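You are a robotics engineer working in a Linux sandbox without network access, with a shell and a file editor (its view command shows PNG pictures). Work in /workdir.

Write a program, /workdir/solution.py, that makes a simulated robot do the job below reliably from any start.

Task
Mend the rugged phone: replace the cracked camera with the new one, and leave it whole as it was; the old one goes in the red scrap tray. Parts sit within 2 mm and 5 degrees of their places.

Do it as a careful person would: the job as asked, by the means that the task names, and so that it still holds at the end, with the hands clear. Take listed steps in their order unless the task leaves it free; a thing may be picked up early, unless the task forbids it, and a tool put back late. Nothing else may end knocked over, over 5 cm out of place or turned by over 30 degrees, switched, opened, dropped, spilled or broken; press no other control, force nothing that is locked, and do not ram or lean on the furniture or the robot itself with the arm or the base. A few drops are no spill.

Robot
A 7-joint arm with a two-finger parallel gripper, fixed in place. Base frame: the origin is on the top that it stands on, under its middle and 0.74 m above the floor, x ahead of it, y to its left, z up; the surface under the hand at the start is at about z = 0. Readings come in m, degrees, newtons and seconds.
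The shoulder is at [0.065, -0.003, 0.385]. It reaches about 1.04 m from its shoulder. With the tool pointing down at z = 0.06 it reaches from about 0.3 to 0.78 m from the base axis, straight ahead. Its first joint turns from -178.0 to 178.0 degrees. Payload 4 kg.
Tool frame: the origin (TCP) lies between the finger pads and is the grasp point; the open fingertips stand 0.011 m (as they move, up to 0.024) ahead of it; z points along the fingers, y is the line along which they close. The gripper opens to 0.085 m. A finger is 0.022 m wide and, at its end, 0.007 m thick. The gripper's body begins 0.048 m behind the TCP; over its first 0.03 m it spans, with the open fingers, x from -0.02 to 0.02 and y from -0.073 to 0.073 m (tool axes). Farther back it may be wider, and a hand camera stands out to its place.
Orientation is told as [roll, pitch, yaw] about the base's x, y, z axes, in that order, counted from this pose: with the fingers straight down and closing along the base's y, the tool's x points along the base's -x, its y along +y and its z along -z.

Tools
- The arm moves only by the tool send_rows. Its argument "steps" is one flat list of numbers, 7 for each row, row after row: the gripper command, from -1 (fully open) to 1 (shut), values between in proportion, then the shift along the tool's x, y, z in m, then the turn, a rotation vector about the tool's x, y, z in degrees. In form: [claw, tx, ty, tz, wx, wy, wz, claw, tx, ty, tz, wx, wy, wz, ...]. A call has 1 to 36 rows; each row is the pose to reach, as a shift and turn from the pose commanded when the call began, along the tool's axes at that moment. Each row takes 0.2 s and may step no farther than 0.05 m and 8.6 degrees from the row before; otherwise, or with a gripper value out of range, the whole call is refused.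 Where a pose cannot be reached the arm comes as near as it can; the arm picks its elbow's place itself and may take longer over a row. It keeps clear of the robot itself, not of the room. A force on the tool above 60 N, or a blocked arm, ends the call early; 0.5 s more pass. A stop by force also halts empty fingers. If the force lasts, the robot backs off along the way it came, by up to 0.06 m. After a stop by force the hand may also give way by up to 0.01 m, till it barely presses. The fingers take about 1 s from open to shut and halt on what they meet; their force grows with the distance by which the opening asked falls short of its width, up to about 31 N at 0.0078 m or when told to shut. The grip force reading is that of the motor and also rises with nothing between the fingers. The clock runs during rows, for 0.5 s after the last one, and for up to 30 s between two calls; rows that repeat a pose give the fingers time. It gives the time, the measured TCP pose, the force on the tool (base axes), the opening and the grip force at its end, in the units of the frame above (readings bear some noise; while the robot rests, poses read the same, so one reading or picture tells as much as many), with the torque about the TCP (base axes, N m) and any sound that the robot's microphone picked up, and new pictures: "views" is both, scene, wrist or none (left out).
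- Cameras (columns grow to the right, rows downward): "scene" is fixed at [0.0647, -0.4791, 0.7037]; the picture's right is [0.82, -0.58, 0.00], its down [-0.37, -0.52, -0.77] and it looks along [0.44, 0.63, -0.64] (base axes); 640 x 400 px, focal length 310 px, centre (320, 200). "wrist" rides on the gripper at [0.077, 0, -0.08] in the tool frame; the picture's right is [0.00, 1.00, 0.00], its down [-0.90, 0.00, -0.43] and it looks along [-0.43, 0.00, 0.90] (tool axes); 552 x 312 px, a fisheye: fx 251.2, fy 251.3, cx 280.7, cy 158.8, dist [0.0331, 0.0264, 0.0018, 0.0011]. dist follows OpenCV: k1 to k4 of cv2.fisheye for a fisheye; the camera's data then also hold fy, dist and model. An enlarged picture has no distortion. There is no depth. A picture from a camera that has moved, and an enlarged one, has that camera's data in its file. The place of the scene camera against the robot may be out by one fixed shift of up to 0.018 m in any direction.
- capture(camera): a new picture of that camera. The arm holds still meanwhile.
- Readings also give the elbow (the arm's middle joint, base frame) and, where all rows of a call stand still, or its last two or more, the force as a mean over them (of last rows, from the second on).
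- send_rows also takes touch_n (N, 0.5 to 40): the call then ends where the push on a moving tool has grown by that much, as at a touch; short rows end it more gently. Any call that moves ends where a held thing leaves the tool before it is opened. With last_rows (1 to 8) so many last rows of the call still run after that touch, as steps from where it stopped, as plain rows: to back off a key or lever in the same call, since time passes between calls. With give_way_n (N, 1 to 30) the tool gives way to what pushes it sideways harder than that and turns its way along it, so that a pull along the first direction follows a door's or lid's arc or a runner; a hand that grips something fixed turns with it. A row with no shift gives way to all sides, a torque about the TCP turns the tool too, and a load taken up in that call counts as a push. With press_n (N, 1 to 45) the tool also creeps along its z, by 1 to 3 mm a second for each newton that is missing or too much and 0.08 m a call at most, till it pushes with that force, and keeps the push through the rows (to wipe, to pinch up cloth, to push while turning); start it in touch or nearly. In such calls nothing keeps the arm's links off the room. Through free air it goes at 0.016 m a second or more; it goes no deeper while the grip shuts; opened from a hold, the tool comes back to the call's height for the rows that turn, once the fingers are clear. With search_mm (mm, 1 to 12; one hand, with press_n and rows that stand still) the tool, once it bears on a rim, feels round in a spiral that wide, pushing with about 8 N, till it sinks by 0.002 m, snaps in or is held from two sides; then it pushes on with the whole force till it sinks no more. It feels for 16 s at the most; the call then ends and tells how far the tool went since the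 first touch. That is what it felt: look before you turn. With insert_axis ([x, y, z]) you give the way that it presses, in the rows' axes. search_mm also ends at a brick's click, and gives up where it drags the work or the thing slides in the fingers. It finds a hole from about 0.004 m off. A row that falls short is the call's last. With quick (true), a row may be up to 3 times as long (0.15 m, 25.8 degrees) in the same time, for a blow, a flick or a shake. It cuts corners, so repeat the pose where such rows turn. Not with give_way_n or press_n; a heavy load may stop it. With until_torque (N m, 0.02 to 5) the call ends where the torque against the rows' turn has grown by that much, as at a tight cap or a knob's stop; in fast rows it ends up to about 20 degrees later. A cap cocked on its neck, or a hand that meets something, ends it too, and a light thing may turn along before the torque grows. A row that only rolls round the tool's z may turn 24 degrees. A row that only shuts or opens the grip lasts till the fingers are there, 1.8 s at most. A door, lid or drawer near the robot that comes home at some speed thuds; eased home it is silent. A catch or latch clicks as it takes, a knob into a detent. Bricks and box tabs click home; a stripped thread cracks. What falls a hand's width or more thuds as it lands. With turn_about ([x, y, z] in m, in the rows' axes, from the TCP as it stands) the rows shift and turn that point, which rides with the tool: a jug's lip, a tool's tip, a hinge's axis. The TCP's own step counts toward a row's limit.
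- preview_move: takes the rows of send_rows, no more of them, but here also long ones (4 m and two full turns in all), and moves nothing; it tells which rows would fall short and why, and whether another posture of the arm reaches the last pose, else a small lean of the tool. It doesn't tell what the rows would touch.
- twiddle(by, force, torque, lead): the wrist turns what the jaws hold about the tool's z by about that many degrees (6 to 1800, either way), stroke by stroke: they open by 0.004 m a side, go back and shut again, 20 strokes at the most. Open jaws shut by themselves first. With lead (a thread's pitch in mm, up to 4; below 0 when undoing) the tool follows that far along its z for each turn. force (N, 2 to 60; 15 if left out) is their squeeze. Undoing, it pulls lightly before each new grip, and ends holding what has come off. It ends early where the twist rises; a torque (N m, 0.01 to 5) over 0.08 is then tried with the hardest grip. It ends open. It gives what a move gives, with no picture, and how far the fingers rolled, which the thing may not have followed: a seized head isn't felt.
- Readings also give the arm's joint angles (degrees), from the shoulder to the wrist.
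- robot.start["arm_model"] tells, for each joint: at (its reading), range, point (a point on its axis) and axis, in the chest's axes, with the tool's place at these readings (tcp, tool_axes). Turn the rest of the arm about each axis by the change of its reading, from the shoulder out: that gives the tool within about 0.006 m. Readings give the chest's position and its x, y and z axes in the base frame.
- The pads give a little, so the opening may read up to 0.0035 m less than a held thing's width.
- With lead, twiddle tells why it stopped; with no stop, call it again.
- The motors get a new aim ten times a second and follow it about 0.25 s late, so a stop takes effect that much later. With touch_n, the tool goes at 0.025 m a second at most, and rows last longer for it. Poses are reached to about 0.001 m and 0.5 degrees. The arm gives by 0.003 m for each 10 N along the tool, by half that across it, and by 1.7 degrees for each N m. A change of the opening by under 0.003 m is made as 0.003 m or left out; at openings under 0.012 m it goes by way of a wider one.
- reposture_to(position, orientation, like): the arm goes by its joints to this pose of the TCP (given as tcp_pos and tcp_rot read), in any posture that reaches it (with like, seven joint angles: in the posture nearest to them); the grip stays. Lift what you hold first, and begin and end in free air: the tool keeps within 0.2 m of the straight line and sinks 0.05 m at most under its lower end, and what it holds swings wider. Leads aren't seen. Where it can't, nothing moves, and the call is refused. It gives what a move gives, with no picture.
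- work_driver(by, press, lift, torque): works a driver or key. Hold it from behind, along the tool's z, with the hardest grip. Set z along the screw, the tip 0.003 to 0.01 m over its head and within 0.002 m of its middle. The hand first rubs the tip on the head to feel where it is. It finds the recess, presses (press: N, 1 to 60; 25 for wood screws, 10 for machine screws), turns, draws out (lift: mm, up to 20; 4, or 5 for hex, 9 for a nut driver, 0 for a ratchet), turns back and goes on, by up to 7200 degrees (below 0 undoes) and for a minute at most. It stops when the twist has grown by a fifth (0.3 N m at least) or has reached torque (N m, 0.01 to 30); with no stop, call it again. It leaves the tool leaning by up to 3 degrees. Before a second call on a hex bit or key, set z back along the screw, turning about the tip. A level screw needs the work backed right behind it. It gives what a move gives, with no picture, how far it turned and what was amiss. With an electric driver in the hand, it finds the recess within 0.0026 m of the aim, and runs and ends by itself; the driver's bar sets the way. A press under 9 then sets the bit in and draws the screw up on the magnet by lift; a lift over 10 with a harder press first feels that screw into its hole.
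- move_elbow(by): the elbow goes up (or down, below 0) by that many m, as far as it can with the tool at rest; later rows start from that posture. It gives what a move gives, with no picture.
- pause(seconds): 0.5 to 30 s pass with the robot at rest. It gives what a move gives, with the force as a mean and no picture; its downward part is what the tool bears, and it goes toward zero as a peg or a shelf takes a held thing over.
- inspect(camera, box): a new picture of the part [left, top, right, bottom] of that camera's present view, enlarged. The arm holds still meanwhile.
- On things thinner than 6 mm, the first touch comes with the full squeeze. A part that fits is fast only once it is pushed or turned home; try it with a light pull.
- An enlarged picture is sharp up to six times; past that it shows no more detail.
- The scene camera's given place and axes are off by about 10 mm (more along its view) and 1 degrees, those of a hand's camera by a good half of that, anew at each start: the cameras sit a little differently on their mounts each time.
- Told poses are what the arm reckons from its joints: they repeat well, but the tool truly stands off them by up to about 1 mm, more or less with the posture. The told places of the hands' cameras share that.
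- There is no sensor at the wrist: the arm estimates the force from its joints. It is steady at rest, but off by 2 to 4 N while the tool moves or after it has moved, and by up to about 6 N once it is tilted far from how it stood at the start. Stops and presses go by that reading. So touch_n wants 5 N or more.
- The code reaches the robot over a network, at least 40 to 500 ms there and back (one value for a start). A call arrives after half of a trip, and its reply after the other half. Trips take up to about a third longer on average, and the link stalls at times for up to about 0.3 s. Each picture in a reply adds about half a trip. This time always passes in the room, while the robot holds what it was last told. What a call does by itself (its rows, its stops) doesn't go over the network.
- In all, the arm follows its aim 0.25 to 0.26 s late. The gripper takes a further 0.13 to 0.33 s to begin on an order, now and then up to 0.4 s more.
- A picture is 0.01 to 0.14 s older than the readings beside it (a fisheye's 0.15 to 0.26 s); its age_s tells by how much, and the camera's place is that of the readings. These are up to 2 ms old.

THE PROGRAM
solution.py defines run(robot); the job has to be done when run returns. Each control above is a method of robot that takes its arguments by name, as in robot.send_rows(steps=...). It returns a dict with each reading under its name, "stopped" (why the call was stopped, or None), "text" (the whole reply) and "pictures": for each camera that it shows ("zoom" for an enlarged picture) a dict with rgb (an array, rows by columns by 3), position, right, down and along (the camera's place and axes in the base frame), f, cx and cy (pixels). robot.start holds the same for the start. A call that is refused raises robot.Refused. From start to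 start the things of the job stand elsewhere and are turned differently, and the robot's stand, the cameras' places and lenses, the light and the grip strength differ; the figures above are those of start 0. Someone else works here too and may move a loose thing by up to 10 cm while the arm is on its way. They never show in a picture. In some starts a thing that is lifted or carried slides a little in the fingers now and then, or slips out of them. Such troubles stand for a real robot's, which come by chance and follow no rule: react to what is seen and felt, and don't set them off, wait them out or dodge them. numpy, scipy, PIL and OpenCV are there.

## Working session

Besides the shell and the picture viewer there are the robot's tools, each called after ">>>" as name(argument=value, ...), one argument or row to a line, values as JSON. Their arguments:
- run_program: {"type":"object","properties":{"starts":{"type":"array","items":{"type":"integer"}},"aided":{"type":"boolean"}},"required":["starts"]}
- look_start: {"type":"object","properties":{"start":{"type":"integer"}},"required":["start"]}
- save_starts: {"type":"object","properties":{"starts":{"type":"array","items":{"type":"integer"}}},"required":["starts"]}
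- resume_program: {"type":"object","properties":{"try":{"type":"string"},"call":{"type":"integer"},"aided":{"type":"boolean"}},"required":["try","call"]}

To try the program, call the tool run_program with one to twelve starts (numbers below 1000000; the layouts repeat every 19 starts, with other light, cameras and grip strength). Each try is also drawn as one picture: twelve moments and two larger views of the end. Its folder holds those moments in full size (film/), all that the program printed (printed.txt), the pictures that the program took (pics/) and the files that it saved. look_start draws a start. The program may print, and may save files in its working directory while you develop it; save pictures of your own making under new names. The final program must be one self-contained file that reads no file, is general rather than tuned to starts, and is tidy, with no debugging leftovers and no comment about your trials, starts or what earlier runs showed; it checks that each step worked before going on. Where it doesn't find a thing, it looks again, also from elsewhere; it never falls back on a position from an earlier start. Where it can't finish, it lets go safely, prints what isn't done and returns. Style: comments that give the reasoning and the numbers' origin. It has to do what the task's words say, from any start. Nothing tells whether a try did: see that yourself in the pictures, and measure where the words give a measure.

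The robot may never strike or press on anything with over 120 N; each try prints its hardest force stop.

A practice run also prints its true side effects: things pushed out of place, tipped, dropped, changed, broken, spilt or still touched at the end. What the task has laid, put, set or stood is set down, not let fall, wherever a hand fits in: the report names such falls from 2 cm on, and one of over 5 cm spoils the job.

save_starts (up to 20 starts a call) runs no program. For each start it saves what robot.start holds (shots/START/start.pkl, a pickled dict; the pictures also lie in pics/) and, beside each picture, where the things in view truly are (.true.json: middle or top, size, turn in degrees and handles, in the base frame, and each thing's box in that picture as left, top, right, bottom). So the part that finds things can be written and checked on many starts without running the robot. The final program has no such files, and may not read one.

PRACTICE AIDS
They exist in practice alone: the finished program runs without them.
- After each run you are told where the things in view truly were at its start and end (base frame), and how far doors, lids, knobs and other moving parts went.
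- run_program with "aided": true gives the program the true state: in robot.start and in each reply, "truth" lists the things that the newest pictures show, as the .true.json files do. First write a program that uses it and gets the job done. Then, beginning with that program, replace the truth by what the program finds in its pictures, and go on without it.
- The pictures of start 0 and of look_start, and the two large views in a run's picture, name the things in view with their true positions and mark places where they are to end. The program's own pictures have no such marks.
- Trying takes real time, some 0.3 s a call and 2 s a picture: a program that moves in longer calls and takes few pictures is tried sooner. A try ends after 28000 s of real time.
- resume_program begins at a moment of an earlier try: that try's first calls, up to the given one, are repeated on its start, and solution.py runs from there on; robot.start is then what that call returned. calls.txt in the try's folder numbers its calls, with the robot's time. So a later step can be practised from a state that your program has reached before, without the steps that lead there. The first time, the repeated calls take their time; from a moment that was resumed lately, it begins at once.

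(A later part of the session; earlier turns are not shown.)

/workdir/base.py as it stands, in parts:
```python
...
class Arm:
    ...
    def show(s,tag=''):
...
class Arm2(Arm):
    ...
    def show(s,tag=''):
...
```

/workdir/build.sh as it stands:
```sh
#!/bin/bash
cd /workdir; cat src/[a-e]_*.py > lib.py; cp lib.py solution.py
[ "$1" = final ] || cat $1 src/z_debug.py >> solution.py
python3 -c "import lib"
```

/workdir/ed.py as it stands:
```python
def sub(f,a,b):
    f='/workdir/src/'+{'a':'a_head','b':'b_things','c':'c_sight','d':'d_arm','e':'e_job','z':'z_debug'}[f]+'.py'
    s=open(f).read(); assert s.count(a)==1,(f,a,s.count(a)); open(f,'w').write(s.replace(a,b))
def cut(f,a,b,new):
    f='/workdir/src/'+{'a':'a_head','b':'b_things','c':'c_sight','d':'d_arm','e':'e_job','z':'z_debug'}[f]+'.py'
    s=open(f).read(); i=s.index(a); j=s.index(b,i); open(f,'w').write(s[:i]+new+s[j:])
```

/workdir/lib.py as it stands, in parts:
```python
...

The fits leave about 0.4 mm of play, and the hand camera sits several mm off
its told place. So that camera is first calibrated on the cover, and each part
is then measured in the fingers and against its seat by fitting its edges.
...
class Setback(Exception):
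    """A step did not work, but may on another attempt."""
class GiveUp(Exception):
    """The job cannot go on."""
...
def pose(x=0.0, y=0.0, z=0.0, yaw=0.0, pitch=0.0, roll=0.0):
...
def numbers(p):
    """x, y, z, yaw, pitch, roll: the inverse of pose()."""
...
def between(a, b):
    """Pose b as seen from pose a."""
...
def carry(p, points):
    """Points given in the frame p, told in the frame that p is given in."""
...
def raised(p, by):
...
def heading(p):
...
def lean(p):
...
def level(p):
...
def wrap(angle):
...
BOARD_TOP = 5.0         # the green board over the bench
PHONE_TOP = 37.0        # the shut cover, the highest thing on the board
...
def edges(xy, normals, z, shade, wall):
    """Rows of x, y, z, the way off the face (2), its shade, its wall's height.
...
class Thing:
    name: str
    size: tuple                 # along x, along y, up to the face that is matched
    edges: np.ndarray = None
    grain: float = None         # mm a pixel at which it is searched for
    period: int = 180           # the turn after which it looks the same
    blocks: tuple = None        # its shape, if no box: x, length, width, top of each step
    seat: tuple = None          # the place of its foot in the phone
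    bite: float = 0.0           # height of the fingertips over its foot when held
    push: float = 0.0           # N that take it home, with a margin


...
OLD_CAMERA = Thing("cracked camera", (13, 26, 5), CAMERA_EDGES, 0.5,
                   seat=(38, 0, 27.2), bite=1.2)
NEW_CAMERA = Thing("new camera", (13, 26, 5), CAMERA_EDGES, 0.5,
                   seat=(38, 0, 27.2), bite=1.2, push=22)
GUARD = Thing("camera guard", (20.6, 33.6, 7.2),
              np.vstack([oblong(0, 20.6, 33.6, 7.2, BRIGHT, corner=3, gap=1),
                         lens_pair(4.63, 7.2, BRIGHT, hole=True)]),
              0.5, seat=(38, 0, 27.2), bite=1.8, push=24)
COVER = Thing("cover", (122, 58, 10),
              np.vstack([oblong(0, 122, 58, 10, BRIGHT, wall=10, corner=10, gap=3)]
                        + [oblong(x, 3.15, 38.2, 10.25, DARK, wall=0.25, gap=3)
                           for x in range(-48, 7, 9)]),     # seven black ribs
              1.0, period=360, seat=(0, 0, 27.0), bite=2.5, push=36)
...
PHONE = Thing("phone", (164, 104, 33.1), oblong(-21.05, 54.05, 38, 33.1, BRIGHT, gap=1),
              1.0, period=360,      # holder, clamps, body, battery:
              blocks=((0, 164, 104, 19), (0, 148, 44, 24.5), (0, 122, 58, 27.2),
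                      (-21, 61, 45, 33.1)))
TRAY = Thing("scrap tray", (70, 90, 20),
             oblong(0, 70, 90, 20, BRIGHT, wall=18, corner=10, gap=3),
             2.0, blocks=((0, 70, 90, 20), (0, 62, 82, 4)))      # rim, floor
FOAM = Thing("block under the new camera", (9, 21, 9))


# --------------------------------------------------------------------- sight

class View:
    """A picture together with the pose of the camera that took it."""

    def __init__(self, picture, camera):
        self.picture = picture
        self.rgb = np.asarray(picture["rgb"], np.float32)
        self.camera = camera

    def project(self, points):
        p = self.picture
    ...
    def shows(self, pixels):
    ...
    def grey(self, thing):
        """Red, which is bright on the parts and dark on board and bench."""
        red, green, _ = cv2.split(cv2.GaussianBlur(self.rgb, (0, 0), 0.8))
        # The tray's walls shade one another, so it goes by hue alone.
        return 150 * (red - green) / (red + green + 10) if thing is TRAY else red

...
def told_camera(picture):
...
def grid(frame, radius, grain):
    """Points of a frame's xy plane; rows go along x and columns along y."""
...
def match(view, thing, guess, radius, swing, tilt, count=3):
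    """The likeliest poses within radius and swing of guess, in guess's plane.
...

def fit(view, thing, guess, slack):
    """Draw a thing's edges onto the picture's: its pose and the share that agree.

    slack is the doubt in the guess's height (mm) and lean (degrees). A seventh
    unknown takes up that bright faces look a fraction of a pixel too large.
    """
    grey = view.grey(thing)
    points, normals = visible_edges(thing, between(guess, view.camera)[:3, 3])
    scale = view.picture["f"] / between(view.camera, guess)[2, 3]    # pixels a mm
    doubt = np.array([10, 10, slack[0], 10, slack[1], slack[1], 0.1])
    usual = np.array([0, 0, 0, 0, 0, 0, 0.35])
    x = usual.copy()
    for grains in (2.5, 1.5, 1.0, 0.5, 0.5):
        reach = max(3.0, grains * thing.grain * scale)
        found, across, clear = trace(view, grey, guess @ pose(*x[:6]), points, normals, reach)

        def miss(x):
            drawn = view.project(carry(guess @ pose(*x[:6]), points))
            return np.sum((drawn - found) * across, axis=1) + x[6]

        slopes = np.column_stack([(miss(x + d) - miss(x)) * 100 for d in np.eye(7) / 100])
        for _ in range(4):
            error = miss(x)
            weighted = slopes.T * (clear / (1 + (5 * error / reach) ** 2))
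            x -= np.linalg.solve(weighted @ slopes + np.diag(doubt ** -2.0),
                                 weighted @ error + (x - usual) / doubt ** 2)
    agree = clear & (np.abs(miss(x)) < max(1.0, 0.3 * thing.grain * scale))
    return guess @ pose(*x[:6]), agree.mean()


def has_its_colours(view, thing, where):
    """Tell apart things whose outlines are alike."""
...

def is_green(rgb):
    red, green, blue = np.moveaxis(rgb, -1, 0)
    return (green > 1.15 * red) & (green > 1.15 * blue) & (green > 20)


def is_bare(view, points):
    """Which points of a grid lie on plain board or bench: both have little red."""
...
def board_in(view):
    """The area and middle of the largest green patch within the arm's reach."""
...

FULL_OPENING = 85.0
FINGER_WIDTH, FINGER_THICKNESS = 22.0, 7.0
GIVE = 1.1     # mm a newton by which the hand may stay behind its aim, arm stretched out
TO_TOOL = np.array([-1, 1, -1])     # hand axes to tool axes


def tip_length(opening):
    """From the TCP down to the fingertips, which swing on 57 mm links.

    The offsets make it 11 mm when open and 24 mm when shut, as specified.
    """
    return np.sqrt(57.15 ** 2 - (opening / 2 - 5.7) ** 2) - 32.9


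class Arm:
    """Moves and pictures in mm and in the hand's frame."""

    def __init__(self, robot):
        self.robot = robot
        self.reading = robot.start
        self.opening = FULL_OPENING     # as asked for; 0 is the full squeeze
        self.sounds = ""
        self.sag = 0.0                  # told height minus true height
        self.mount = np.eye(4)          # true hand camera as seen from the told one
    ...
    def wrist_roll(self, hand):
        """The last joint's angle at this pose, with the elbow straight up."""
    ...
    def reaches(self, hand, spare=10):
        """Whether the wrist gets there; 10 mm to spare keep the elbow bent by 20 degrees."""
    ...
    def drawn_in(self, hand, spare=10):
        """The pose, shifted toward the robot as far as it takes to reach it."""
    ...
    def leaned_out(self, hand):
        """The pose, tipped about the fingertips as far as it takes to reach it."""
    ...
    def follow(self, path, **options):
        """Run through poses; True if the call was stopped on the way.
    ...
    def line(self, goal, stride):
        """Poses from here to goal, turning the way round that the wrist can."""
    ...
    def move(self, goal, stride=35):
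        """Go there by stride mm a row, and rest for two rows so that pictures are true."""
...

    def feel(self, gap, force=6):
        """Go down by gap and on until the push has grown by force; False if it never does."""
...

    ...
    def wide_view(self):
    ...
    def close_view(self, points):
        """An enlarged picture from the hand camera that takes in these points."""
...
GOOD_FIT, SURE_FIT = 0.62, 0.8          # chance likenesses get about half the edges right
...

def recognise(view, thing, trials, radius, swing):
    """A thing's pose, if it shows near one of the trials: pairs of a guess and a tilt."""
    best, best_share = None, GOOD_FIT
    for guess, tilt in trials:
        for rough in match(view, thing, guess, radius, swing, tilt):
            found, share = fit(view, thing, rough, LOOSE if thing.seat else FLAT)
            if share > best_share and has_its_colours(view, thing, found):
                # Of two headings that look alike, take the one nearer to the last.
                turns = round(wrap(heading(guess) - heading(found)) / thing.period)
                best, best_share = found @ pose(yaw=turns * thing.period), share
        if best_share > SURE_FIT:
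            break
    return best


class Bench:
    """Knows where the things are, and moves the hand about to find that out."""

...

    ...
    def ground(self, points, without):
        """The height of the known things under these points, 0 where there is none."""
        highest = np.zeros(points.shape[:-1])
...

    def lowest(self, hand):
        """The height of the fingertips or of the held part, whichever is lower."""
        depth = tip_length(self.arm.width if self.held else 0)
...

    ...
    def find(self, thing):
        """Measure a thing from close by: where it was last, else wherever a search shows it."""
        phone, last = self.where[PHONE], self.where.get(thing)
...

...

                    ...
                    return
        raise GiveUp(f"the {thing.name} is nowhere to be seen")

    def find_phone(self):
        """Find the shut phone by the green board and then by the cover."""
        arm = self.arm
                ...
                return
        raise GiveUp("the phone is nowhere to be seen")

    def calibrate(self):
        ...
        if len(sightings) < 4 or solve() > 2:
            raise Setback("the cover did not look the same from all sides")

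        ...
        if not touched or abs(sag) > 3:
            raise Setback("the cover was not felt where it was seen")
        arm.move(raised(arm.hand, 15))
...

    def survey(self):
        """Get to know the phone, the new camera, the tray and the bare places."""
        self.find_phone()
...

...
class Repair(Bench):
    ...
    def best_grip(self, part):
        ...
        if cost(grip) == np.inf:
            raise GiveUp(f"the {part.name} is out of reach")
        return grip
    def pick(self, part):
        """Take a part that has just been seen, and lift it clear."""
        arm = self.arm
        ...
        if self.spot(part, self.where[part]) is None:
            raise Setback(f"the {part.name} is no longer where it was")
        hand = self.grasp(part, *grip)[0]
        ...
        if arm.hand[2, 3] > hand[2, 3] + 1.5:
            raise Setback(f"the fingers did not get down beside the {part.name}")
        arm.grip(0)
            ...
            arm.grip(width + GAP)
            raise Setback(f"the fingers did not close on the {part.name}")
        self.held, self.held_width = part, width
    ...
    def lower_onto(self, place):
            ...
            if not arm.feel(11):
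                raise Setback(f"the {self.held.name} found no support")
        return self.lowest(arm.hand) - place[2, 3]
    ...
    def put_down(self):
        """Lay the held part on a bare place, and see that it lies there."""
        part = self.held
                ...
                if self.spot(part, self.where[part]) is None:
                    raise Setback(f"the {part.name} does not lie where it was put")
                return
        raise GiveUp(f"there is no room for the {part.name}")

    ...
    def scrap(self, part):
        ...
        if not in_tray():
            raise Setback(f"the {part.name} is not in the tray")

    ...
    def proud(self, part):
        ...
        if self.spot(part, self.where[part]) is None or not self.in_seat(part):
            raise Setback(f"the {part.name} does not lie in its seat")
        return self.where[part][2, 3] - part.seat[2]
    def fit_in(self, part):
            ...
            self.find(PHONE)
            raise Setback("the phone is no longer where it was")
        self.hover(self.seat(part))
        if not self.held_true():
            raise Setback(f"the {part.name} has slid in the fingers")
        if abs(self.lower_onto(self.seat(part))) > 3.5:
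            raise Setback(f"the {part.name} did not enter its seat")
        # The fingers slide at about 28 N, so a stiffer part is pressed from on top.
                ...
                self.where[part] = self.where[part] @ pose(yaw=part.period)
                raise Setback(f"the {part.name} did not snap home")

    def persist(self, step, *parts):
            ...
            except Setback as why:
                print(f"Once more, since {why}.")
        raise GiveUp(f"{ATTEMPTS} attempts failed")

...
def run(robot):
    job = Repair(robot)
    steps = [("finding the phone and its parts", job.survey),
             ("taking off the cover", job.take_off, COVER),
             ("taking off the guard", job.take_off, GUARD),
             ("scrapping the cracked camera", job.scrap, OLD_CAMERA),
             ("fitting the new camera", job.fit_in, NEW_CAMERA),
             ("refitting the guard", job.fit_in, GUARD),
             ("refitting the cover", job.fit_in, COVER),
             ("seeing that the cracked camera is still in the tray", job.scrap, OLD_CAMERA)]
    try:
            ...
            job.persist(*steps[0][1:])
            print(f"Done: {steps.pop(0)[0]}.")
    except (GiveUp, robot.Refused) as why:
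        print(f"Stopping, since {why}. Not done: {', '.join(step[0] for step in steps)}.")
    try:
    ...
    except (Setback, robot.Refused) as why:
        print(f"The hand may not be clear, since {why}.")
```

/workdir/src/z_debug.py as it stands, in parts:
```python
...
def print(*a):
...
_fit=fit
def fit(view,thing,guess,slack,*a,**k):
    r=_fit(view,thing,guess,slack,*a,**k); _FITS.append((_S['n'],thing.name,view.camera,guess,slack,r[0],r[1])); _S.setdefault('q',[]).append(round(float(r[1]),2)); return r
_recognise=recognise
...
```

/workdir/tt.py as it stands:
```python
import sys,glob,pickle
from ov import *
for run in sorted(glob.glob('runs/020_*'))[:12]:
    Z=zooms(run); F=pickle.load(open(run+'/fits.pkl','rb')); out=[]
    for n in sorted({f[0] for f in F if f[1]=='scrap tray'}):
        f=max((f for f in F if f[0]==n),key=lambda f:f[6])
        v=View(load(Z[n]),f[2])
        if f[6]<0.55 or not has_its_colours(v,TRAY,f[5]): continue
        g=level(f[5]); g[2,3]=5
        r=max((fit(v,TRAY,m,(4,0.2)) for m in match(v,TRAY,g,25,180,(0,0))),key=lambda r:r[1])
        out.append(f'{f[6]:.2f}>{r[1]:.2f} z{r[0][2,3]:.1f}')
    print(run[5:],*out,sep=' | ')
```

```bash
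cd /workdir && python3 - <<'E'
from ed import *
sub('b','''             2.0, blocks=((0, 70, 90, 20)''','''             3.0, blocks=((0, 70, 90, 20)''')
sub('c','return 150 * (red - green)','return 250 * (red - green)')
E
./build.sh; python3 tt.py
```

```text
020_start31 | 0.97>0.85 z7.3 | 0.75>0.85 z4.8 | 0.89>0.90 z4.8 | 0.81>0.82 z4.6 | 0.86>0.85 z4.5 | 0.88>0.86 z4.4
020_start32 | 0.81>0.94 z6.7 | 0.74>0.84 z4.6 | 0.76>0.85 z4.4 | 0.80>0.89 z4.2 | 0.70>0.88 z4.3
020_start33 | 0.95>0.79 z8.6 | 0.84>0.85 z4.7 | 0.89>0.86 z4.6 | 0.76>0.93 z4.5 | 0.82>0.91 z4.7
020_start34 | 0.80>0.88 z7.3 | 0.60>0.78 z4.5 | 0.76>0.66 z6.8 | 0.81>0.90 z4.6 | 0.78>0.86 z4.7 | 0.75>0.82 z4.7 | 0.76>0.88 z4.8
020_start35 | 0.90>0.80 z6.5 | 0.80>0.89 z4.5 | 0.76>0.86 z4.4 | 0.74>0.84 z4.4 | 0.72>0.86 z4.2
020_start36 | 0.91>0.93 z7.3 | 0.86>0.88 z4.3 | 0.76>0.88 z4.3 | 0.79>0.90 z4.2 | 0.81>0.82 z4.1
020_start37 | 0.89>0.91 z8.1 | 0.88>0.94 z4.7 | 0.91>0.94 z4.7 | 0.85>0.86 z4.6 | 0.85>0.89 z4.3 | 0.82>0.91 z4.5
020_start38 | 0.85>0.93 z6.9 | 0.88>0.88 z4.1 | 0.74>0.89 z4.1 | 0.68>0.90 z3.9 | 0.72>0.85 z4.1
020_start39 | 0.85>0.93 z8.2 | 0.74>0.84 z4.7 | 0.75>0.80 z4.6 | 0.76>0.88 z4.4 | 0.74>0.82 z4.6
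020_start40 | 0.86>0.85 z7.1 | 0.89>0.90 z4.6 | 0.88>0.88 z4.4 | 0.76>0.85 z4.4 | 0.84>0.88 z4.4
020_start47 | 0.84>0.96 z6.8 | 0.85>0.84 z4.3 | 0.76>0.82 z4.6 | 0.81>0.89 z4.3 | 0.68>0.88 z4.4
020_start49 | 0.93>0.80 z6.7 | 0.66>0.82 z4.7 | 0.88>0.88 z4.5 | 0.88>0.91 z4.4 | 0.78>0.88 z4.4 | 0.75>0.85 z4.4
```

```bash
cd /workdir && cp -r src src_v1 && cat > src/e_job.py <<'E'
# --------------------------------------------------------------------- bench

# Whatever hangs lowest travels at this height. It clears the shut phone by 5 mm,
# and a part that slips out has no farther to fall than it must.
CARRY_HEIGHT = PHONE_TOP + 5
HIGH = 300.0            # a TCP height that clears the 265 mm leaflets
LEAFLET_FOOT = 160.0    # from the phone's middle along its x, at the least


class Bench:
    """Knows where the things are, and moves the hand about to find that out."""

    def __init__(self, robot):
        self.arm = Arm(robot)
        self.where = {}         # each thing's pose when last seen
        self.held = None        # the part in the fingers
        self.in_hand = None     # its pose in the hand's frame
        self.overview = None    # a view of the bench before any part was laid on it

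    def seat(self, part):
        return self.where[PHONE] @ pose(*part.seat)

    def ground(self, points, without):
        """The height of the known things under these points, 0 where there is none."""
        highest = np.zeros(points.shape[:-1])
        for thing, where in self.where.items():
            if thing is not without:
                local, height = carry(np.linalg.inv(level(where)), points), 0
                for x, length, width, top in thing.blocks or [(0, *thing.size)]:
                    inside = np.all(np.abs(local[..., :2] - [x, 0]) < [length / 2, width / 2], -1)
                    height = np.where(inside, where[2, 3] + top, height)
                highest = np.maximum(highest, height)
        return highest

    def lowest(self, hand):
        """The height of the fingertips or of the held part, whichever is lower."""
        depth = tip_length(self.arm.width if self.held else 0)
        points = [(x, 0, -depth) for x in (-FINGER_WIDTH / 2, FINGER_WIDTH / 2)]
        if self.held:
            points += list(corners(self.held, self.in_hand))
        return carry(hand, points)[:, 2].min()

    def aloft(self, hand):
        """The pose, raised as far as it takes to travel."""
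        return raised(hand, max(0, CARRY_HEIGHT - self.lowest(hand)))

    def travel(self, goal):
        """Go to goal: up, across and down, and more gently with a part in the fingers."""
        arm = self.arm
        if self.lowest(arm.hand) < CARRY_HEIGHT - 1.5:
            arm.move(self.aloft(arm.hand), 10)
        arm.move(self.aloft(goal), 20 if self.held else 35)
        if self.lowest(goal) < CARRY_HEIGHT - 1.5:
            arm.move(goal, 10)

    def stand_over(self, place, height, yaw, slant=18):
        """Put the TCP at this height so that the camera sees place at this slant.

        At 18 degrees off the vertical, a place shows clear of the fingers.
        """
        x, _, z = self.arm.stalk[:3, 3]
        ahead = -x - (height + z - place[2]) * np.tan(np.radians(slant))
        self.travel(self.arm.drawn_in(pose(place[0], place[1], height, yaw) @ pose(ahead)))

    def spot(self, thing, guess, radius=8, swing=10, thorough=False):
        """Look for a thing near guess from where the hand is, and note its pose if it is there."""
        view = self.arm.close_view(box_round(thing, guess, radius))
        trials = [(guess, UPRIGHT)]
        if lean(guess) > 2:
            trials.append((level(guess), UPRIGHT))
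        if thorough and thing.seat:     # a part may lie higher or lower, or against something
            step = 0.06 * between(view.camera, guess)[2, 3]     # a match bears 3 % in size
            trials += [(raised(level(guess), rise), UPRIGHT) for rise in (step, -step)]
            trials += [(level(guess), tilt) for tilt in LEANING]
        found = recognise(view, thing, trials, radius, swing)
        if found is not None:
            self.where[thing] = found if thing.seat else level(found)
        return found is not None

    def find(self, thing):
        """Measure a thing from close by: where it was last, else wherever a search shows it."""
        phone, last = self.where[PHONE], self.where.get(thing)
        swing = 80 if thing is PHONE else 180   # its label looks the same from both ends

        def close_look(guess, yaw):
            if max(thing.size) < 50:    # at 32 degrees a camera hides its seat's far frame
                self.stand_over(guess[:3, 3], 72, yaw, slant=32)
            else:
                self.stand_over(guess[:3, 3], 130, yaw)
            return self.spot(thing, guess, 25, swing, thorough=True)

        # Four overlapping fields, 260 mm square, take in the board and the bench before it.
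        fields = [carry(phone, [x, y, 0]) for x in (20, -190) for y in (120, -120)]
        height = {PHONE: 0, TRAY: BOARD_TOP}.get(thing, BOARD_TOP + FOAM.size[2])
        self.arm.grip(FULL_OPENING)
        for yaw in heading(phone) + np.array([0, -80, 50]):     # from three sides
            if last is not None and close_look(last, yaw):
                return
            for x, y, _ in fields if last is None else [last[:3, 3]] + fields:
                field = pose(x, y, height, heading(phone if last is None else last))
                self.stand_over(field[:3, 3], 200, yaw)
                if (self.spot(thing, field, 130, swing, thorough=True)
                        and close_look(self.where[thing], yaw)):
                    return
        raise GiveUp(f"the {thing.name} is nowhere to be seen")

    def find_phone(self):
        """Find the shut phone by the green board and then by the cover."""
        arm = self.arm
        views = [View(p, told_camera(p)) for p in arm.robot.start["pictures"].values()]
        arm.grip(FULL_OPENING)
        arm.move(raised(arm.hand, max(0, HIGH - arm.hand[2, 3])))
        # First go by the pictures at hand, then look round. With the hand turned
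        # by -60 degrees against the arm, the wrist is well within its range.
        for bearing in (None, None, 0, 40, 80, -40, -80):
            if bearing is not None:
                arm.move(pose(*arm.shoulder[:2], HIGH, bearing) @ pose(480, yaw=-60))
                views = [arm.wide_view()]
            area, middle = max(map(board_in, views), key=lambda board: board[0])
            if area < 4000:     # mm2, a twentieth of the board
                continue
            self.stand_over(middle, HIGH, arm.bearing(pose(*middle)) - 60)
            views = [arm.wide_view()]
            area, middle = board_in(views[0])
            if area and self.spot(COVER, pose(*middle[:2], COVER.seat[2]), 90, 180):
                self.where[PHONE] = pose(*self.where[COVER][:2, 3], 0, heading(self.where[COVER]))
                return
        raise GiveUp("the phone is nowhere to be seen")

    def solve_mount(self, sightings):
        """Set the camera's mount and the phone's pose so that all sightings of the cover agree.

        A sighting is the camera's told pose and the cover's pose as seen from it.
        Returns the worst disagreement that is left, in mm or degrees.
        """
        noise, doubt = 0.15, np.repeat([6, 0.6], 3)     # of a fit; of the mount, as specified

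        def misfit(x):
            cover = pose(x[6], x[7], COVER.seat[2] + self.arm.sag, x[8])
            errors = [numbers(between(cover, told @ pose(*x[:6]) @ seen))
                      for told, seen in sightings]
            return np.r_[np.ravel(errors) / noise, x[:6] / doubt]

        best = least_squares(misfit, np.r_[np.zeros(6), numbers(self.where[PHONE])[[0, 1, 3]]])
        self.arm.mount = pose(*best.x[:6])
        self.where[PHONE] = pose(best.x[6], best.x[7], 0, best.x[8])
        self.where[COVER] = self.seat(COVER)
        return noise * np.abs(best.fun).max()

    def calibrate(self):
        """Find how the hand camera sits, and how high the fingertips truly are."""
        arm, sightings = self.arm, []
        # Turns show the camera's place on the hand, shifts the way that it points.
        for stand in ((-20, 0, 170, 0), (0, -30, 100, -80), (-10, -10, 85, -160),
                      (0, -60, 85, 0), (15, 0, 80, 0)):
            arm.move(arm.drawn_in(self.where[PHONE] @ pose(*stand)))
            view = arm.close_view(box_round(COVER, self.seat(COVER), 22))
            trials = [(raised(self.seat(COVER), rise), UPRIGHT) for rise in (0, -8, 8)]
            cover = recognise(view, COVER, trials, 30, 6)
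            if cover is not None:
                sightings.append((told_camera(view.picture), between(view.camera, cover)))
                self.solve_mount(sightings)
        # The arm itself is only good to 1 mm, so allow twice that.
        if len(sightings) < 4 or self.solve_mount(sightings) > 2:
            raise Setback("the cover did not look the same from all sides")

        # A light touch on the cover, between its ribs and its window, ties down all heights.
        arm.grip(20)
        arm.move(self.where[PHONE] @ pose(20, 0, PHONE_TOP + tip_length(20) + 6))
        touched = arm.feel(6)
        sag = arm.hand[2, 3] - tip_length(arm.width) - PHONE_TOP
        if not touched or abs(sag) > 3:
            raise Setback("the cover was not felt where it was seen")
        arm.move(raised(arm.hand, 15))
        arm.sag += sag
        self.solve_mount(sightings)

    def survey(self):
        """Get to know the phone, the new camera, the tray and the bare places."""
        self.find_phone()
        self.calibrate()
        self.find(NEW_CAMERA)
        self.where[FOAM] = raised(level(self.where[NEW_CAMERA]), -FOAM.size[2])
        self.find(TRAY)
        phone = self.where[PHONE]   # the free room is on the side away from the leaflet
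        self.stand_over(carry(phone, [-125, -30, 0]), 250, heading(phone))
        self.overview = self.arm.wide_view()

    def bare_places(self, part):
        """Places with 25 mm round a part for the fingers, the nearest to the hand first."""
        arm, phone, cell = self.arm, self.where[PHONE], 4
        points = grid(raised(phone, BOARD_TOP), 320, cell)
        bare = is_bare(self.overview, points) & (self.ground(points, part) == 0)
        bare &= carry(np.linalg.inv(phone), points)[..., 0] < LEAFLET_FOOT - HAND_RADIUS
        room = np.ones([int(side + 50) // cell | 1 for side in part.size[:2]])
        points = points[cv2.erode(bare.astype(np.uint8), room, borderValue=0) > 0]
        offered = []
        for point in sorted(points, key=lambda p: np.linalg.norm(p - arm.hand[:3, 3])):
            place = pose(*point, heading(phone))
            # Keep 40 mm inside both ends of the arm's reach, which begins at 300 mm.
            if (arm.reaches(raised(place, 30), spare=40) and np.hypot(*point[:2]) > 340
                    and all(np.linalg.norm(point - other) > 60 for other in offered)):
                offered.append(point)
                yield place


# ----------------------------------------------------------------------- job

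GAP = 8.0       # by which the fingers open wider than a part
ATTEMPTS = 8    # at each step


class Repair(Bench):
    """The handling of the parts. Each step may be begun anew after a setback."""

    def __init__(self, robot):
        super().__init__(robot)
        self.held_width = None
        self.failed_grips = []  # each with the place where the part lay

    def grasp(self, part, turn, pitch, shift):
        """For one way of gripping a part: the hand's pose, the width, the area under a pad."""
        where = self.where[part]
        if np.abs(corners(part, where) - corners(part, level(where))).max() < 1.3:
            where = level(where)    # so slight a lean is within the fit's error
        frame = where @ pose(yaw=turn)
        length, width = part.size[1::-1] if turn % 180 else part.size[:2]
        tips = frame @ pose(shift, 0, part.bite, 0, pitch)

        # The fingers' ends must stay 0.7 mm over all that they sweep as they close.
        outward = width / 2 + np.linspace(0.5, GAP / 2 + FINGER_THICKNESS + 1, 7)
        swept = carry(tips, list(product(np.linspace(-1, 1, 9) * (FINGER_WIDTH / 2 + 1),
                                         np.r_[-outward, outward], [0])))
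        floor = min(corners(part, where)[:, 2].min(), BOARD_TOP)
        floor = np.maximum(self.ground(swept, part), floor)
        tips = raised(tips, max(0, (floor + 0.7 - swept[:, 2]).max()))

        steps = np.linspace(0.025, 0.975, 20)
        side = carry(between(tips, frame),
                     list(product((steps - 0.5) * length, [0], steps * part.size[2])))
        covered = np.mean((np.abs(side[:, 0]) < FINGER_WIDTH / 2) & (side[:, 2] > 0))
        return tips @ pose(z=tip_length(width)), width, covered * length * part.size[2]

    def best_grip(self, part):
        """Upright, in the middle and across the part, unless reach or room forbid."""
        failed = [grip for grip, place in self.failed_grips
                  if np.linalg.norm(place - self.where[part][:3, 3]) < 10]

        def cost(grip):
            """In mm2 of pad given up; 35, half of a camera's end, hold well enough."""
            turn, pitch, shift = grip
            hand, width, area = self.grasp(part, *grip)
            if width + GAP > FULL_OPENING or not self.arm.reaches(hand):
                return np.inf
            camera = between(self.where[PHONE], hand @ self.arm.stalk)
            return (-min(area, 35)
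                    + 6 * bool(turn or pitch)   # has to be put down and taken anew
                    + 0.3 * (pitch + abs(shift) + max(camera[0, 3] + 10 - LEAFLET_FOOT, 0))
                    + 2 * (abs(self.arm.wrist_roll(hand)) > 140)    # near the wrist's stop
                    + 8 * sum(turn % 180 == other[0] % 180 for other in failed)
                    + 8 * failed.count(grip))

        # Only a positive pitch lifts the hand camera away from the bench.
        grips = product((0, 180, 90, -90), (0, 8, 14, 20, 28, 36), (0, 5, -5, 10, -10))
        grip = min(grips, key=cost)
        if cost(grip) == np.inf:
            raise GiveUp(f"the {part.name} is out of reach")
        return grip

    def pick(self, part):
        """Take a part that has just been seen, and lift it clear."""
        arm = self.arm
        grip = self.best_grip(part)
        hand, width, _ = self.grasp(part, *grip)
        self.travel(self.aloft(raised(hand, 20)))
        arm.grip(width + GAP)
        if not self.spot(part, self.where[part]):
            raise Setback(f"the {part.name} is no longer where it was")
        hand = self.grasp(part, *grip)[0]
        self.failed_grips.append((grip, self.where[part][:3, 3]))   # until it has held
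        arm.follow(arm.line(raised(hand, 12), 4) + [raised(hand, h) for h in (9, 6, 3, 0)],
                   touch_n=TOUCH + 2)
        if arm.hand[2, 3] > hand[2, 3] + 1.5:
            raise Setback(f"the fingers did not get down beside the {part.name}")
        arm.grip(0)
        if abs(arm.width - width) > 2:
            arm.grip(max(width, arm.width) + GAP)
            raise Setback(f"the fingers did not close on the {part.name}")
        self.held, self.held_width = part, width
        self.in_hand = between(arm.hand, self.where[part])
        arm.sounds = ""
        arm.move(raised(arm.hand, 12), 2)   # slowly, since it may have to unclip
        self.check_hold()
        self.failed_grips.clear()

    def check_hold(self):
        """Measure the part in the fingers, where it may have slid; False if it does not show."""
        arm, part = self.arm, self.held
        if arm.width < self.held_width / 2:
            raise Setback(f"the {part.name} is no longer in the fingers")
        # The pads give, and so hide the edges that they press on.
        x, y, _ = np.abs(carry(self.in_hand, part.edges[:, :3])).T
        in_view = (x > FINGER_WIDTH / 2 + 2) | (y < arm.width / 2 - 1.7)
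        view = arm.close_view(box_round(part, arm.hand @ self.in_hand, 8))
        foot = pose(*self.in_hand[:3, 3])
        trials = [(arm.hand @ foot @ pose(pitch=pitch) @ between(foot, self.in_hand), UPRIGHT)
                  for pitch in (0, 15, -15, 30, -30)]   # it can swing about the line of closing
        found = recognise(view, replace(part, edges=part.edges[in_view]), trials, 10, 3)
        if found is not None:
            self.in_hand = between(arm.hand, found)
        return found is not None

    def held_true(self):
        """Whether the part sits in the fingers so that they have room in the phone."""
        seen = self.check_hold()
        return (seen and lean(self.in_hand) < 6 and abs(heading(self.in_hand)) < 10
                and abs(self.in_hand[0, 3]) < self.held.size[0] / 2)

    def hand_for(self, place):
        return self.arm.leaned_out(place @ np.linalg.inv(self.in_hand))

    def hover(self, place):
        self.travel(self.aloft(self.hand_for(place)))

    def lower_onto(self, place):
        """Bring the held part down till it touches; returns how far over place that was."""
        arm, hand = self.arm, self.hand_for(place)
        near = raised(hand, place[2, 3] + 5 - self.lowest(hand))
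        # The last 5 mm go slowly, and on as far again in case this is bench and not board.
        if not (arm.follow(arm.line(near, 3), touch_n=TOUCH + 1) or arm.feel(6 + BOARD_TOP)):
            raise Setback(f"the {self.held.name} found no support")
        return self.lowest(arm.hand) - place[2, 3]

    def let_go(self):
        self.where[self.held] = self.arm.hand @ self.in_hand
        self.held = None
        self.arm.grip(self.arm.width + GAP)
        self.arm.move(raised(self.arm.hand, 22), 8)

    def put_down(self):
        """Lay the held part on a bare place, and see that it lies there."""
        part = self.held
        for place in self.bare_places(part):
            self.hover(place)
            self.check_hold()
            if self.lower_onto(place) < 3:      # else something has been put there
                self.let_go()
                if not self.spot(part, self.where[part]):
                    raise Setback(f"the {part.name} does not lie where it was put")
                return
        raise GiveUp(f"there is no room for the {part.name}")

    def take_off(self, part):
        """Lift a part off the phone and lay it aside."""
        self.where.setdefault(part, self.seat(part))
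        if not self.held:
            self.find(part)
            self.pick(part)
        self.put_down()

    def scrap(self, part):
        """Lay a part in the middle of the tray, unless it lies in the tray already."""
        _, length, width, floor = TRAY.blocks[1]

        def in_tray():
            self.find(TRAY)
            self.find(part)
            offset = between(self.where[TRAY], self.where[part])[:3, 3]
            return np.all(np.abs(offset) < [length / 2, width / 2, floor + 4])

        self.where.setdefault(part, self.seat(part))
        if not self.held:
            if in_tray():
                return
            self.pick(part)
        middle = pose(*carry(self.where[TRAY], [0, 0, floor]), heading(self.where[part]))
        self.hover(middle)
        self.check_hold()
        if self.lower_onto(middle) < 4:
            self.let_go()
        else:                   # on the rim: the tray has been moved
            self.put_down()
        if not in_tray():
            raise Setback(f"the {part.name} is not in the tray")

    def snapped(self):
        """Whether the part that was picked last has been heard to go home and stay."""
        return self.arm.sounds.rfind("snap") > self.arm.sounds.rfind("pop")

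    def in_seat(self, part):
        """Whether a part lies within the task's 2 mm and 5 degrees, pushed home or not."""
        offset = numbers(between(self.seat(part), self.where[part]))
        return np.all(np.abs(offset) < [1.8, 1.8, 3, 4, 6, 6])

    def proud(self, part):
        """Look how far a part stands over its home; on its catches that is 1 mm."""
        if not (self.spot(part, self.where[part]) and self.in_seat(part)):
            raise Setback(f"the {part.name} does not lie in its seat")
        return self.where[part][2, 3] - part.seat[2]

    def press(self, part):
        """Push a part home from on top, with the fingers apart so that it goes in level."""
        arm = self.arm
        arm.grip(min(part.size[1] - 2 * FINGER_THICKNESS, 25))
        arm.move(arm.leaned_out(raised(self.seat(part), part.size[2] + tip_length(arm.width) + 5)))
        arm.feel(5, part.push)
        arm.move(raised(arm.hand, 20), 8)
        arm.grip(FULL_OPENING)

    def fit_in(self, part):
        """Put a part into its seat in the phone and push it home."""
        if not self.held:
            self.find(part)
            if self.in_seat(part) and self.snapped():
                return
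            self.pick(part)
        if not self.held_true():
            self.put_down()
            self.pick(part)
        # The cover waits beside the phone at first, so that the battery's label shows.
        self.hover(self.seat(part) @ pose(y=-65 if part is COVER else 0))
        if not self.spot(PHONE, self.where[PHONE]):
            self.put_down()
            self.find(PHONE)
            raise Setback("the phone is no longer where it was")
        self.hover(self.seat(part))
        if not self.held_true():
            raise Setback(f"the {part.name} has slid in the fingers")
        if abs(self.lower_onto(self.seat(part))) > 3.5:
            raise Setback(f"the {part.name} did not enter its seat")
        # The fingers slide at about 28 N, so a stiffer part is only settled in the grip.
        self.arm.feel(1, part.push if part.push < 26 else 10)
        self.let_go()
        self.proud(part)
        if not self.snapped():
            self.press(part)
            if self.proud(part) > 0.6 and not self.snapped():
                # The seats are keyed, though camera and guard look alike both ways round.
                self.where[part] = self.where[part] @ pose(yaw=part.period)
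                raise Setback(f"the {part.name} did not snap home")

    def recover(self):
        """Get the hand clear, and note where to look first for a part that has fallen."""
        arm = self.arm
        if self.held and arm.width < self.held_width / 2:
            fallen = level(arm.hand @ self.in_hand)
            fallen[2, 3] = max(BOARD_TOP, self.ground(fallen[:3, 3], self.held))
            self.where[self.held], self.held = fallen, None
        arm.move(self.aloft(arm.hand), 5)

    def persist(self, step, *parts):
        for attempt in range(ATTEMPTS):
            try:
                if attempt:
                    self.recover()
                return step(*parts)
            except Setback as why:
                print(f"Once more, since {why}.")
        raise GiveUp(f"{ATTEMPTS} attempts failed")

    def withdraw(self):
        """Set down whatever is still held, and take the hand away."""
        self.recover()
        if self.held:
            self.arm.feel(self.lowest(self.arm.hand))
            self.let_go()
        self.arm.move(self.arm.drawn_in(raised(level(self.arm.hand), 100)))


def run(robot):
    job = Repair(robot)
    steps = [("finding the phone and its parts", job.survey),
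             ("taking off the cover", job.take_off, COVER),
             ("taking off the guard", job.take_off, GUARD),
             ("scrapping the cracked camera", job.scrap, OLD_CAMERA),
             ("fitting the new camera", job.fit_in, NEW_CAMERA),
             ("refitting the guard", job.fit_in, GUARD),
             ("refitting the cover", job.fit_in, COVER),
             ("seeing that the cracked camera is still in the tray", job.scrap, OLD_CAMERA)]
    try:
        while steps:
            job.persist(*steps[0][1:])
            print(f"Done: {steps.pop(0)[0]}.")
    except (GiveUp, robot.Refused) as why:
        print(f"Stopping, since {why}. Not done: {', '.join(step[0] for step in steps)}.")
    try:
        job.persist(job.withdraw)
    except (GiveUp, robot.Refused) as why:
        print(f"The hand may not be clear, since {why}.")
E
python3 - <<'E'
from ed import *
sub('c','''def is_green(rgb):''','''def recognise(view, thing, trials, radius, swing):
    """A thing's pose, if it shows near one of the trials: pairs of a guess and a tilt."""
    best, best_share = None, GOOD_FIT
    for guess, tilt in trials:
        for rough in match(view, thing, guess, radius, swing, tilt):
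            found, share = fit(view, thing, rough)
            if share > best_share and has_its_colours(view, thing, found):
                # Of two headings that look alike, take the one nearer to the guess.
                turns = round(wrap(heading(guess) - heading(found)) / thing.period)
                best, best_share = found @ pose(yaw=turns * thing.period), share
        if best_share > SURE_FIT:
            break
    return best


def is_green(rgb):''')
sub('c','''class View:''','''GOOD_FIT, SURE_FIT = 0.62, 0.8      # shares of the edges; a chance likeness gets about half
UPRIGHT = (0, 0)                    # pitch and roll
LEANING = (0, 25), (0, 45), (30, 0), (55, 0)    # a fit pulls in from 15 degrees off these


class View:''')
sub('c','def fit(view, thing, guess, slack):','def fit(view, thing, guess):')
sub('c','''    slack is the doubt in the guess's height (mm) and lean (degrees). A seventh
    unknown takes up that bright faces look a fraction of a pixel too large.
''','''    The unknowns are the six numbers of the step from guess, and a seventh that
    takes up that bright faces look about a third of a pixel too large.
''')
sub('c','''    doubt = np.array([10, 10, slack[0], 10, slack[1], slack[1], 0.1])''','''    height, tilt = thing.slack
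    doubt = np.array([10, 10, height, 10, tilt, tilt, 0.1])''')
sub('b','''    blocks: tuple = None ''','''    slack: tuple = (4, 10)      # how far its height and lean may be off a guess
    blocks: tuple = None ''')
sub('b','''              1.0, period=360,      # holder, clamps, body, battery:''','''              1.0, period=360, slack=(0.5, 0.2),    # holder, clamps, body, battery:''')
sub('b','''3.0, blocks=((0, 70, 90, 20), (0, 62, 82, 4)))      # rim, floor''','''3.0, slack=(4, 0.2), blocks=((0, 70, 90, 20), (0, 62, 82, 4)))     # rim, floor''')
sub('b','''(9, 21, 9))

''','''(9, 21, 9))


def corners(thing, where):
    return carry(where, np.array(list(product((-0.5, 0.5), (-0.5, 0.5), (0, 1)))) * thing.size)


def box_round(thing, where, margin):
    """Points that take in a thing's edges with a margin."""
    low, high = thing.edges[:, :2].min(axis=0) - margin, thing.edges[:, :2].max(axis=0) + margin
    return carry(where, [(x, y, thing.size[2]) for x in (low[0], 0, high[0])
                         for y in (low[1], 0, high[1])])

''')
cut('d','FULL_OPENING = 85.0','\n\ndef tip_length','''FULL_OPENING = 85.0
FINGER_WIDTH, FINGER_THICKNESS, HAND_RADIUS = 22.0, 7.0, 73.0
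TOUCH = 6       # N, safely over the 2 to 4 N by which the force reading may be off
GIVE = 1.1      # mm a newton that the hand may stay behind its aim, with the arm stretched out
TO_TOOL = np.array([-1, 1, -1])     # hand axes to tool axes
''')
sub('d','def feel(self, gap, force=6)','def feel(self, gap, force=TOUCH)')
sub('z','def fit(view,thing,guess,slack,*a,**k):\n    r=_fit(view,thing,guess,slack,*a,**k);','def fit(view,thing,guess,slack=None):\n    r=_fit(view,thing,guess);')
sub('a','''The fits leave about 0.4 mm of play, and the hand camera sits several mm off
its told place.''','''A seat takes its part from under 2 mm off, and the hand camera sits several mm
off its told place.''')
E
./build.sh; awk 'length>100{print FILENAME": "FNR}' lib.py; python3 -m pyflakes lib.py 2>&1 | head; sed -n 1,16p lib.py
```

```text
python3.13: No module named pyflakes
"""Replace the cracked camera of the rugged phone.

The leaflet builds the phone up as camera, guard, cover. So the cover and the
guard come off and are laid aside, the cracked camera goes into the scrap tray,
and the new camera, the guard and the cover are pushed home in that order.

A seat takes its part from under 2 mm off, and the hand camera sits several mm
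off its told place. So that camera is first calibrated on the cover, and each part
is then measured in the fingers and against its seat by fitting its edges.

Units are mm, degrees and newtons. A pose is a 4 x 4 matrix in the base frame.
A thing's own frame has its origin in the middle of its foot, z up, and x along
the phone toward the camera's end. The "hand" is the tool frame turned over in
the same way: z up, x away from the hand camera, y the line of closing.
"""
```

```bash
cd /workdir && cat > inj.py <<'E'

import random
_R=random.Random(); _done=set(); _follow=Arm.follow; _persist=Repair.persist
def persist(self,step,*p):
    _S['step']=(step.__name__,)+p+(len(_S.setdefault('steps',[])),); _S['steps'].append(1)
    if len(_S['steps'])==1: _R.seed(int(self.arm.robot.start['pictures']['wrist']['rgb'].sum()))
    return _persist(self,step,*p)
Repair.persist=persist
def follow(self,path,**o):
    j=_S['job']
    if j and j.held and self.opening==0 and not o and len(path)>=6:
        if _S['step'] not in _done and _R.random()<(0.3 if len(path)==9 else 0.7):
            _done.add(_S['step']); k=_R.randrange(2,len(path)-2)
            _follow(self,path[:k]); self.opening=j.held_width+10
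            try: _follow(self,path[k:k+3])
            except Setback: pass
            self.grip(0)
            raise Setback('INJECTED drop of '+j.held.name)
    return _follow(self,path,**o)
Arm.follow=follow
E
./build.sh inj.py
```

```text
(no output)
```

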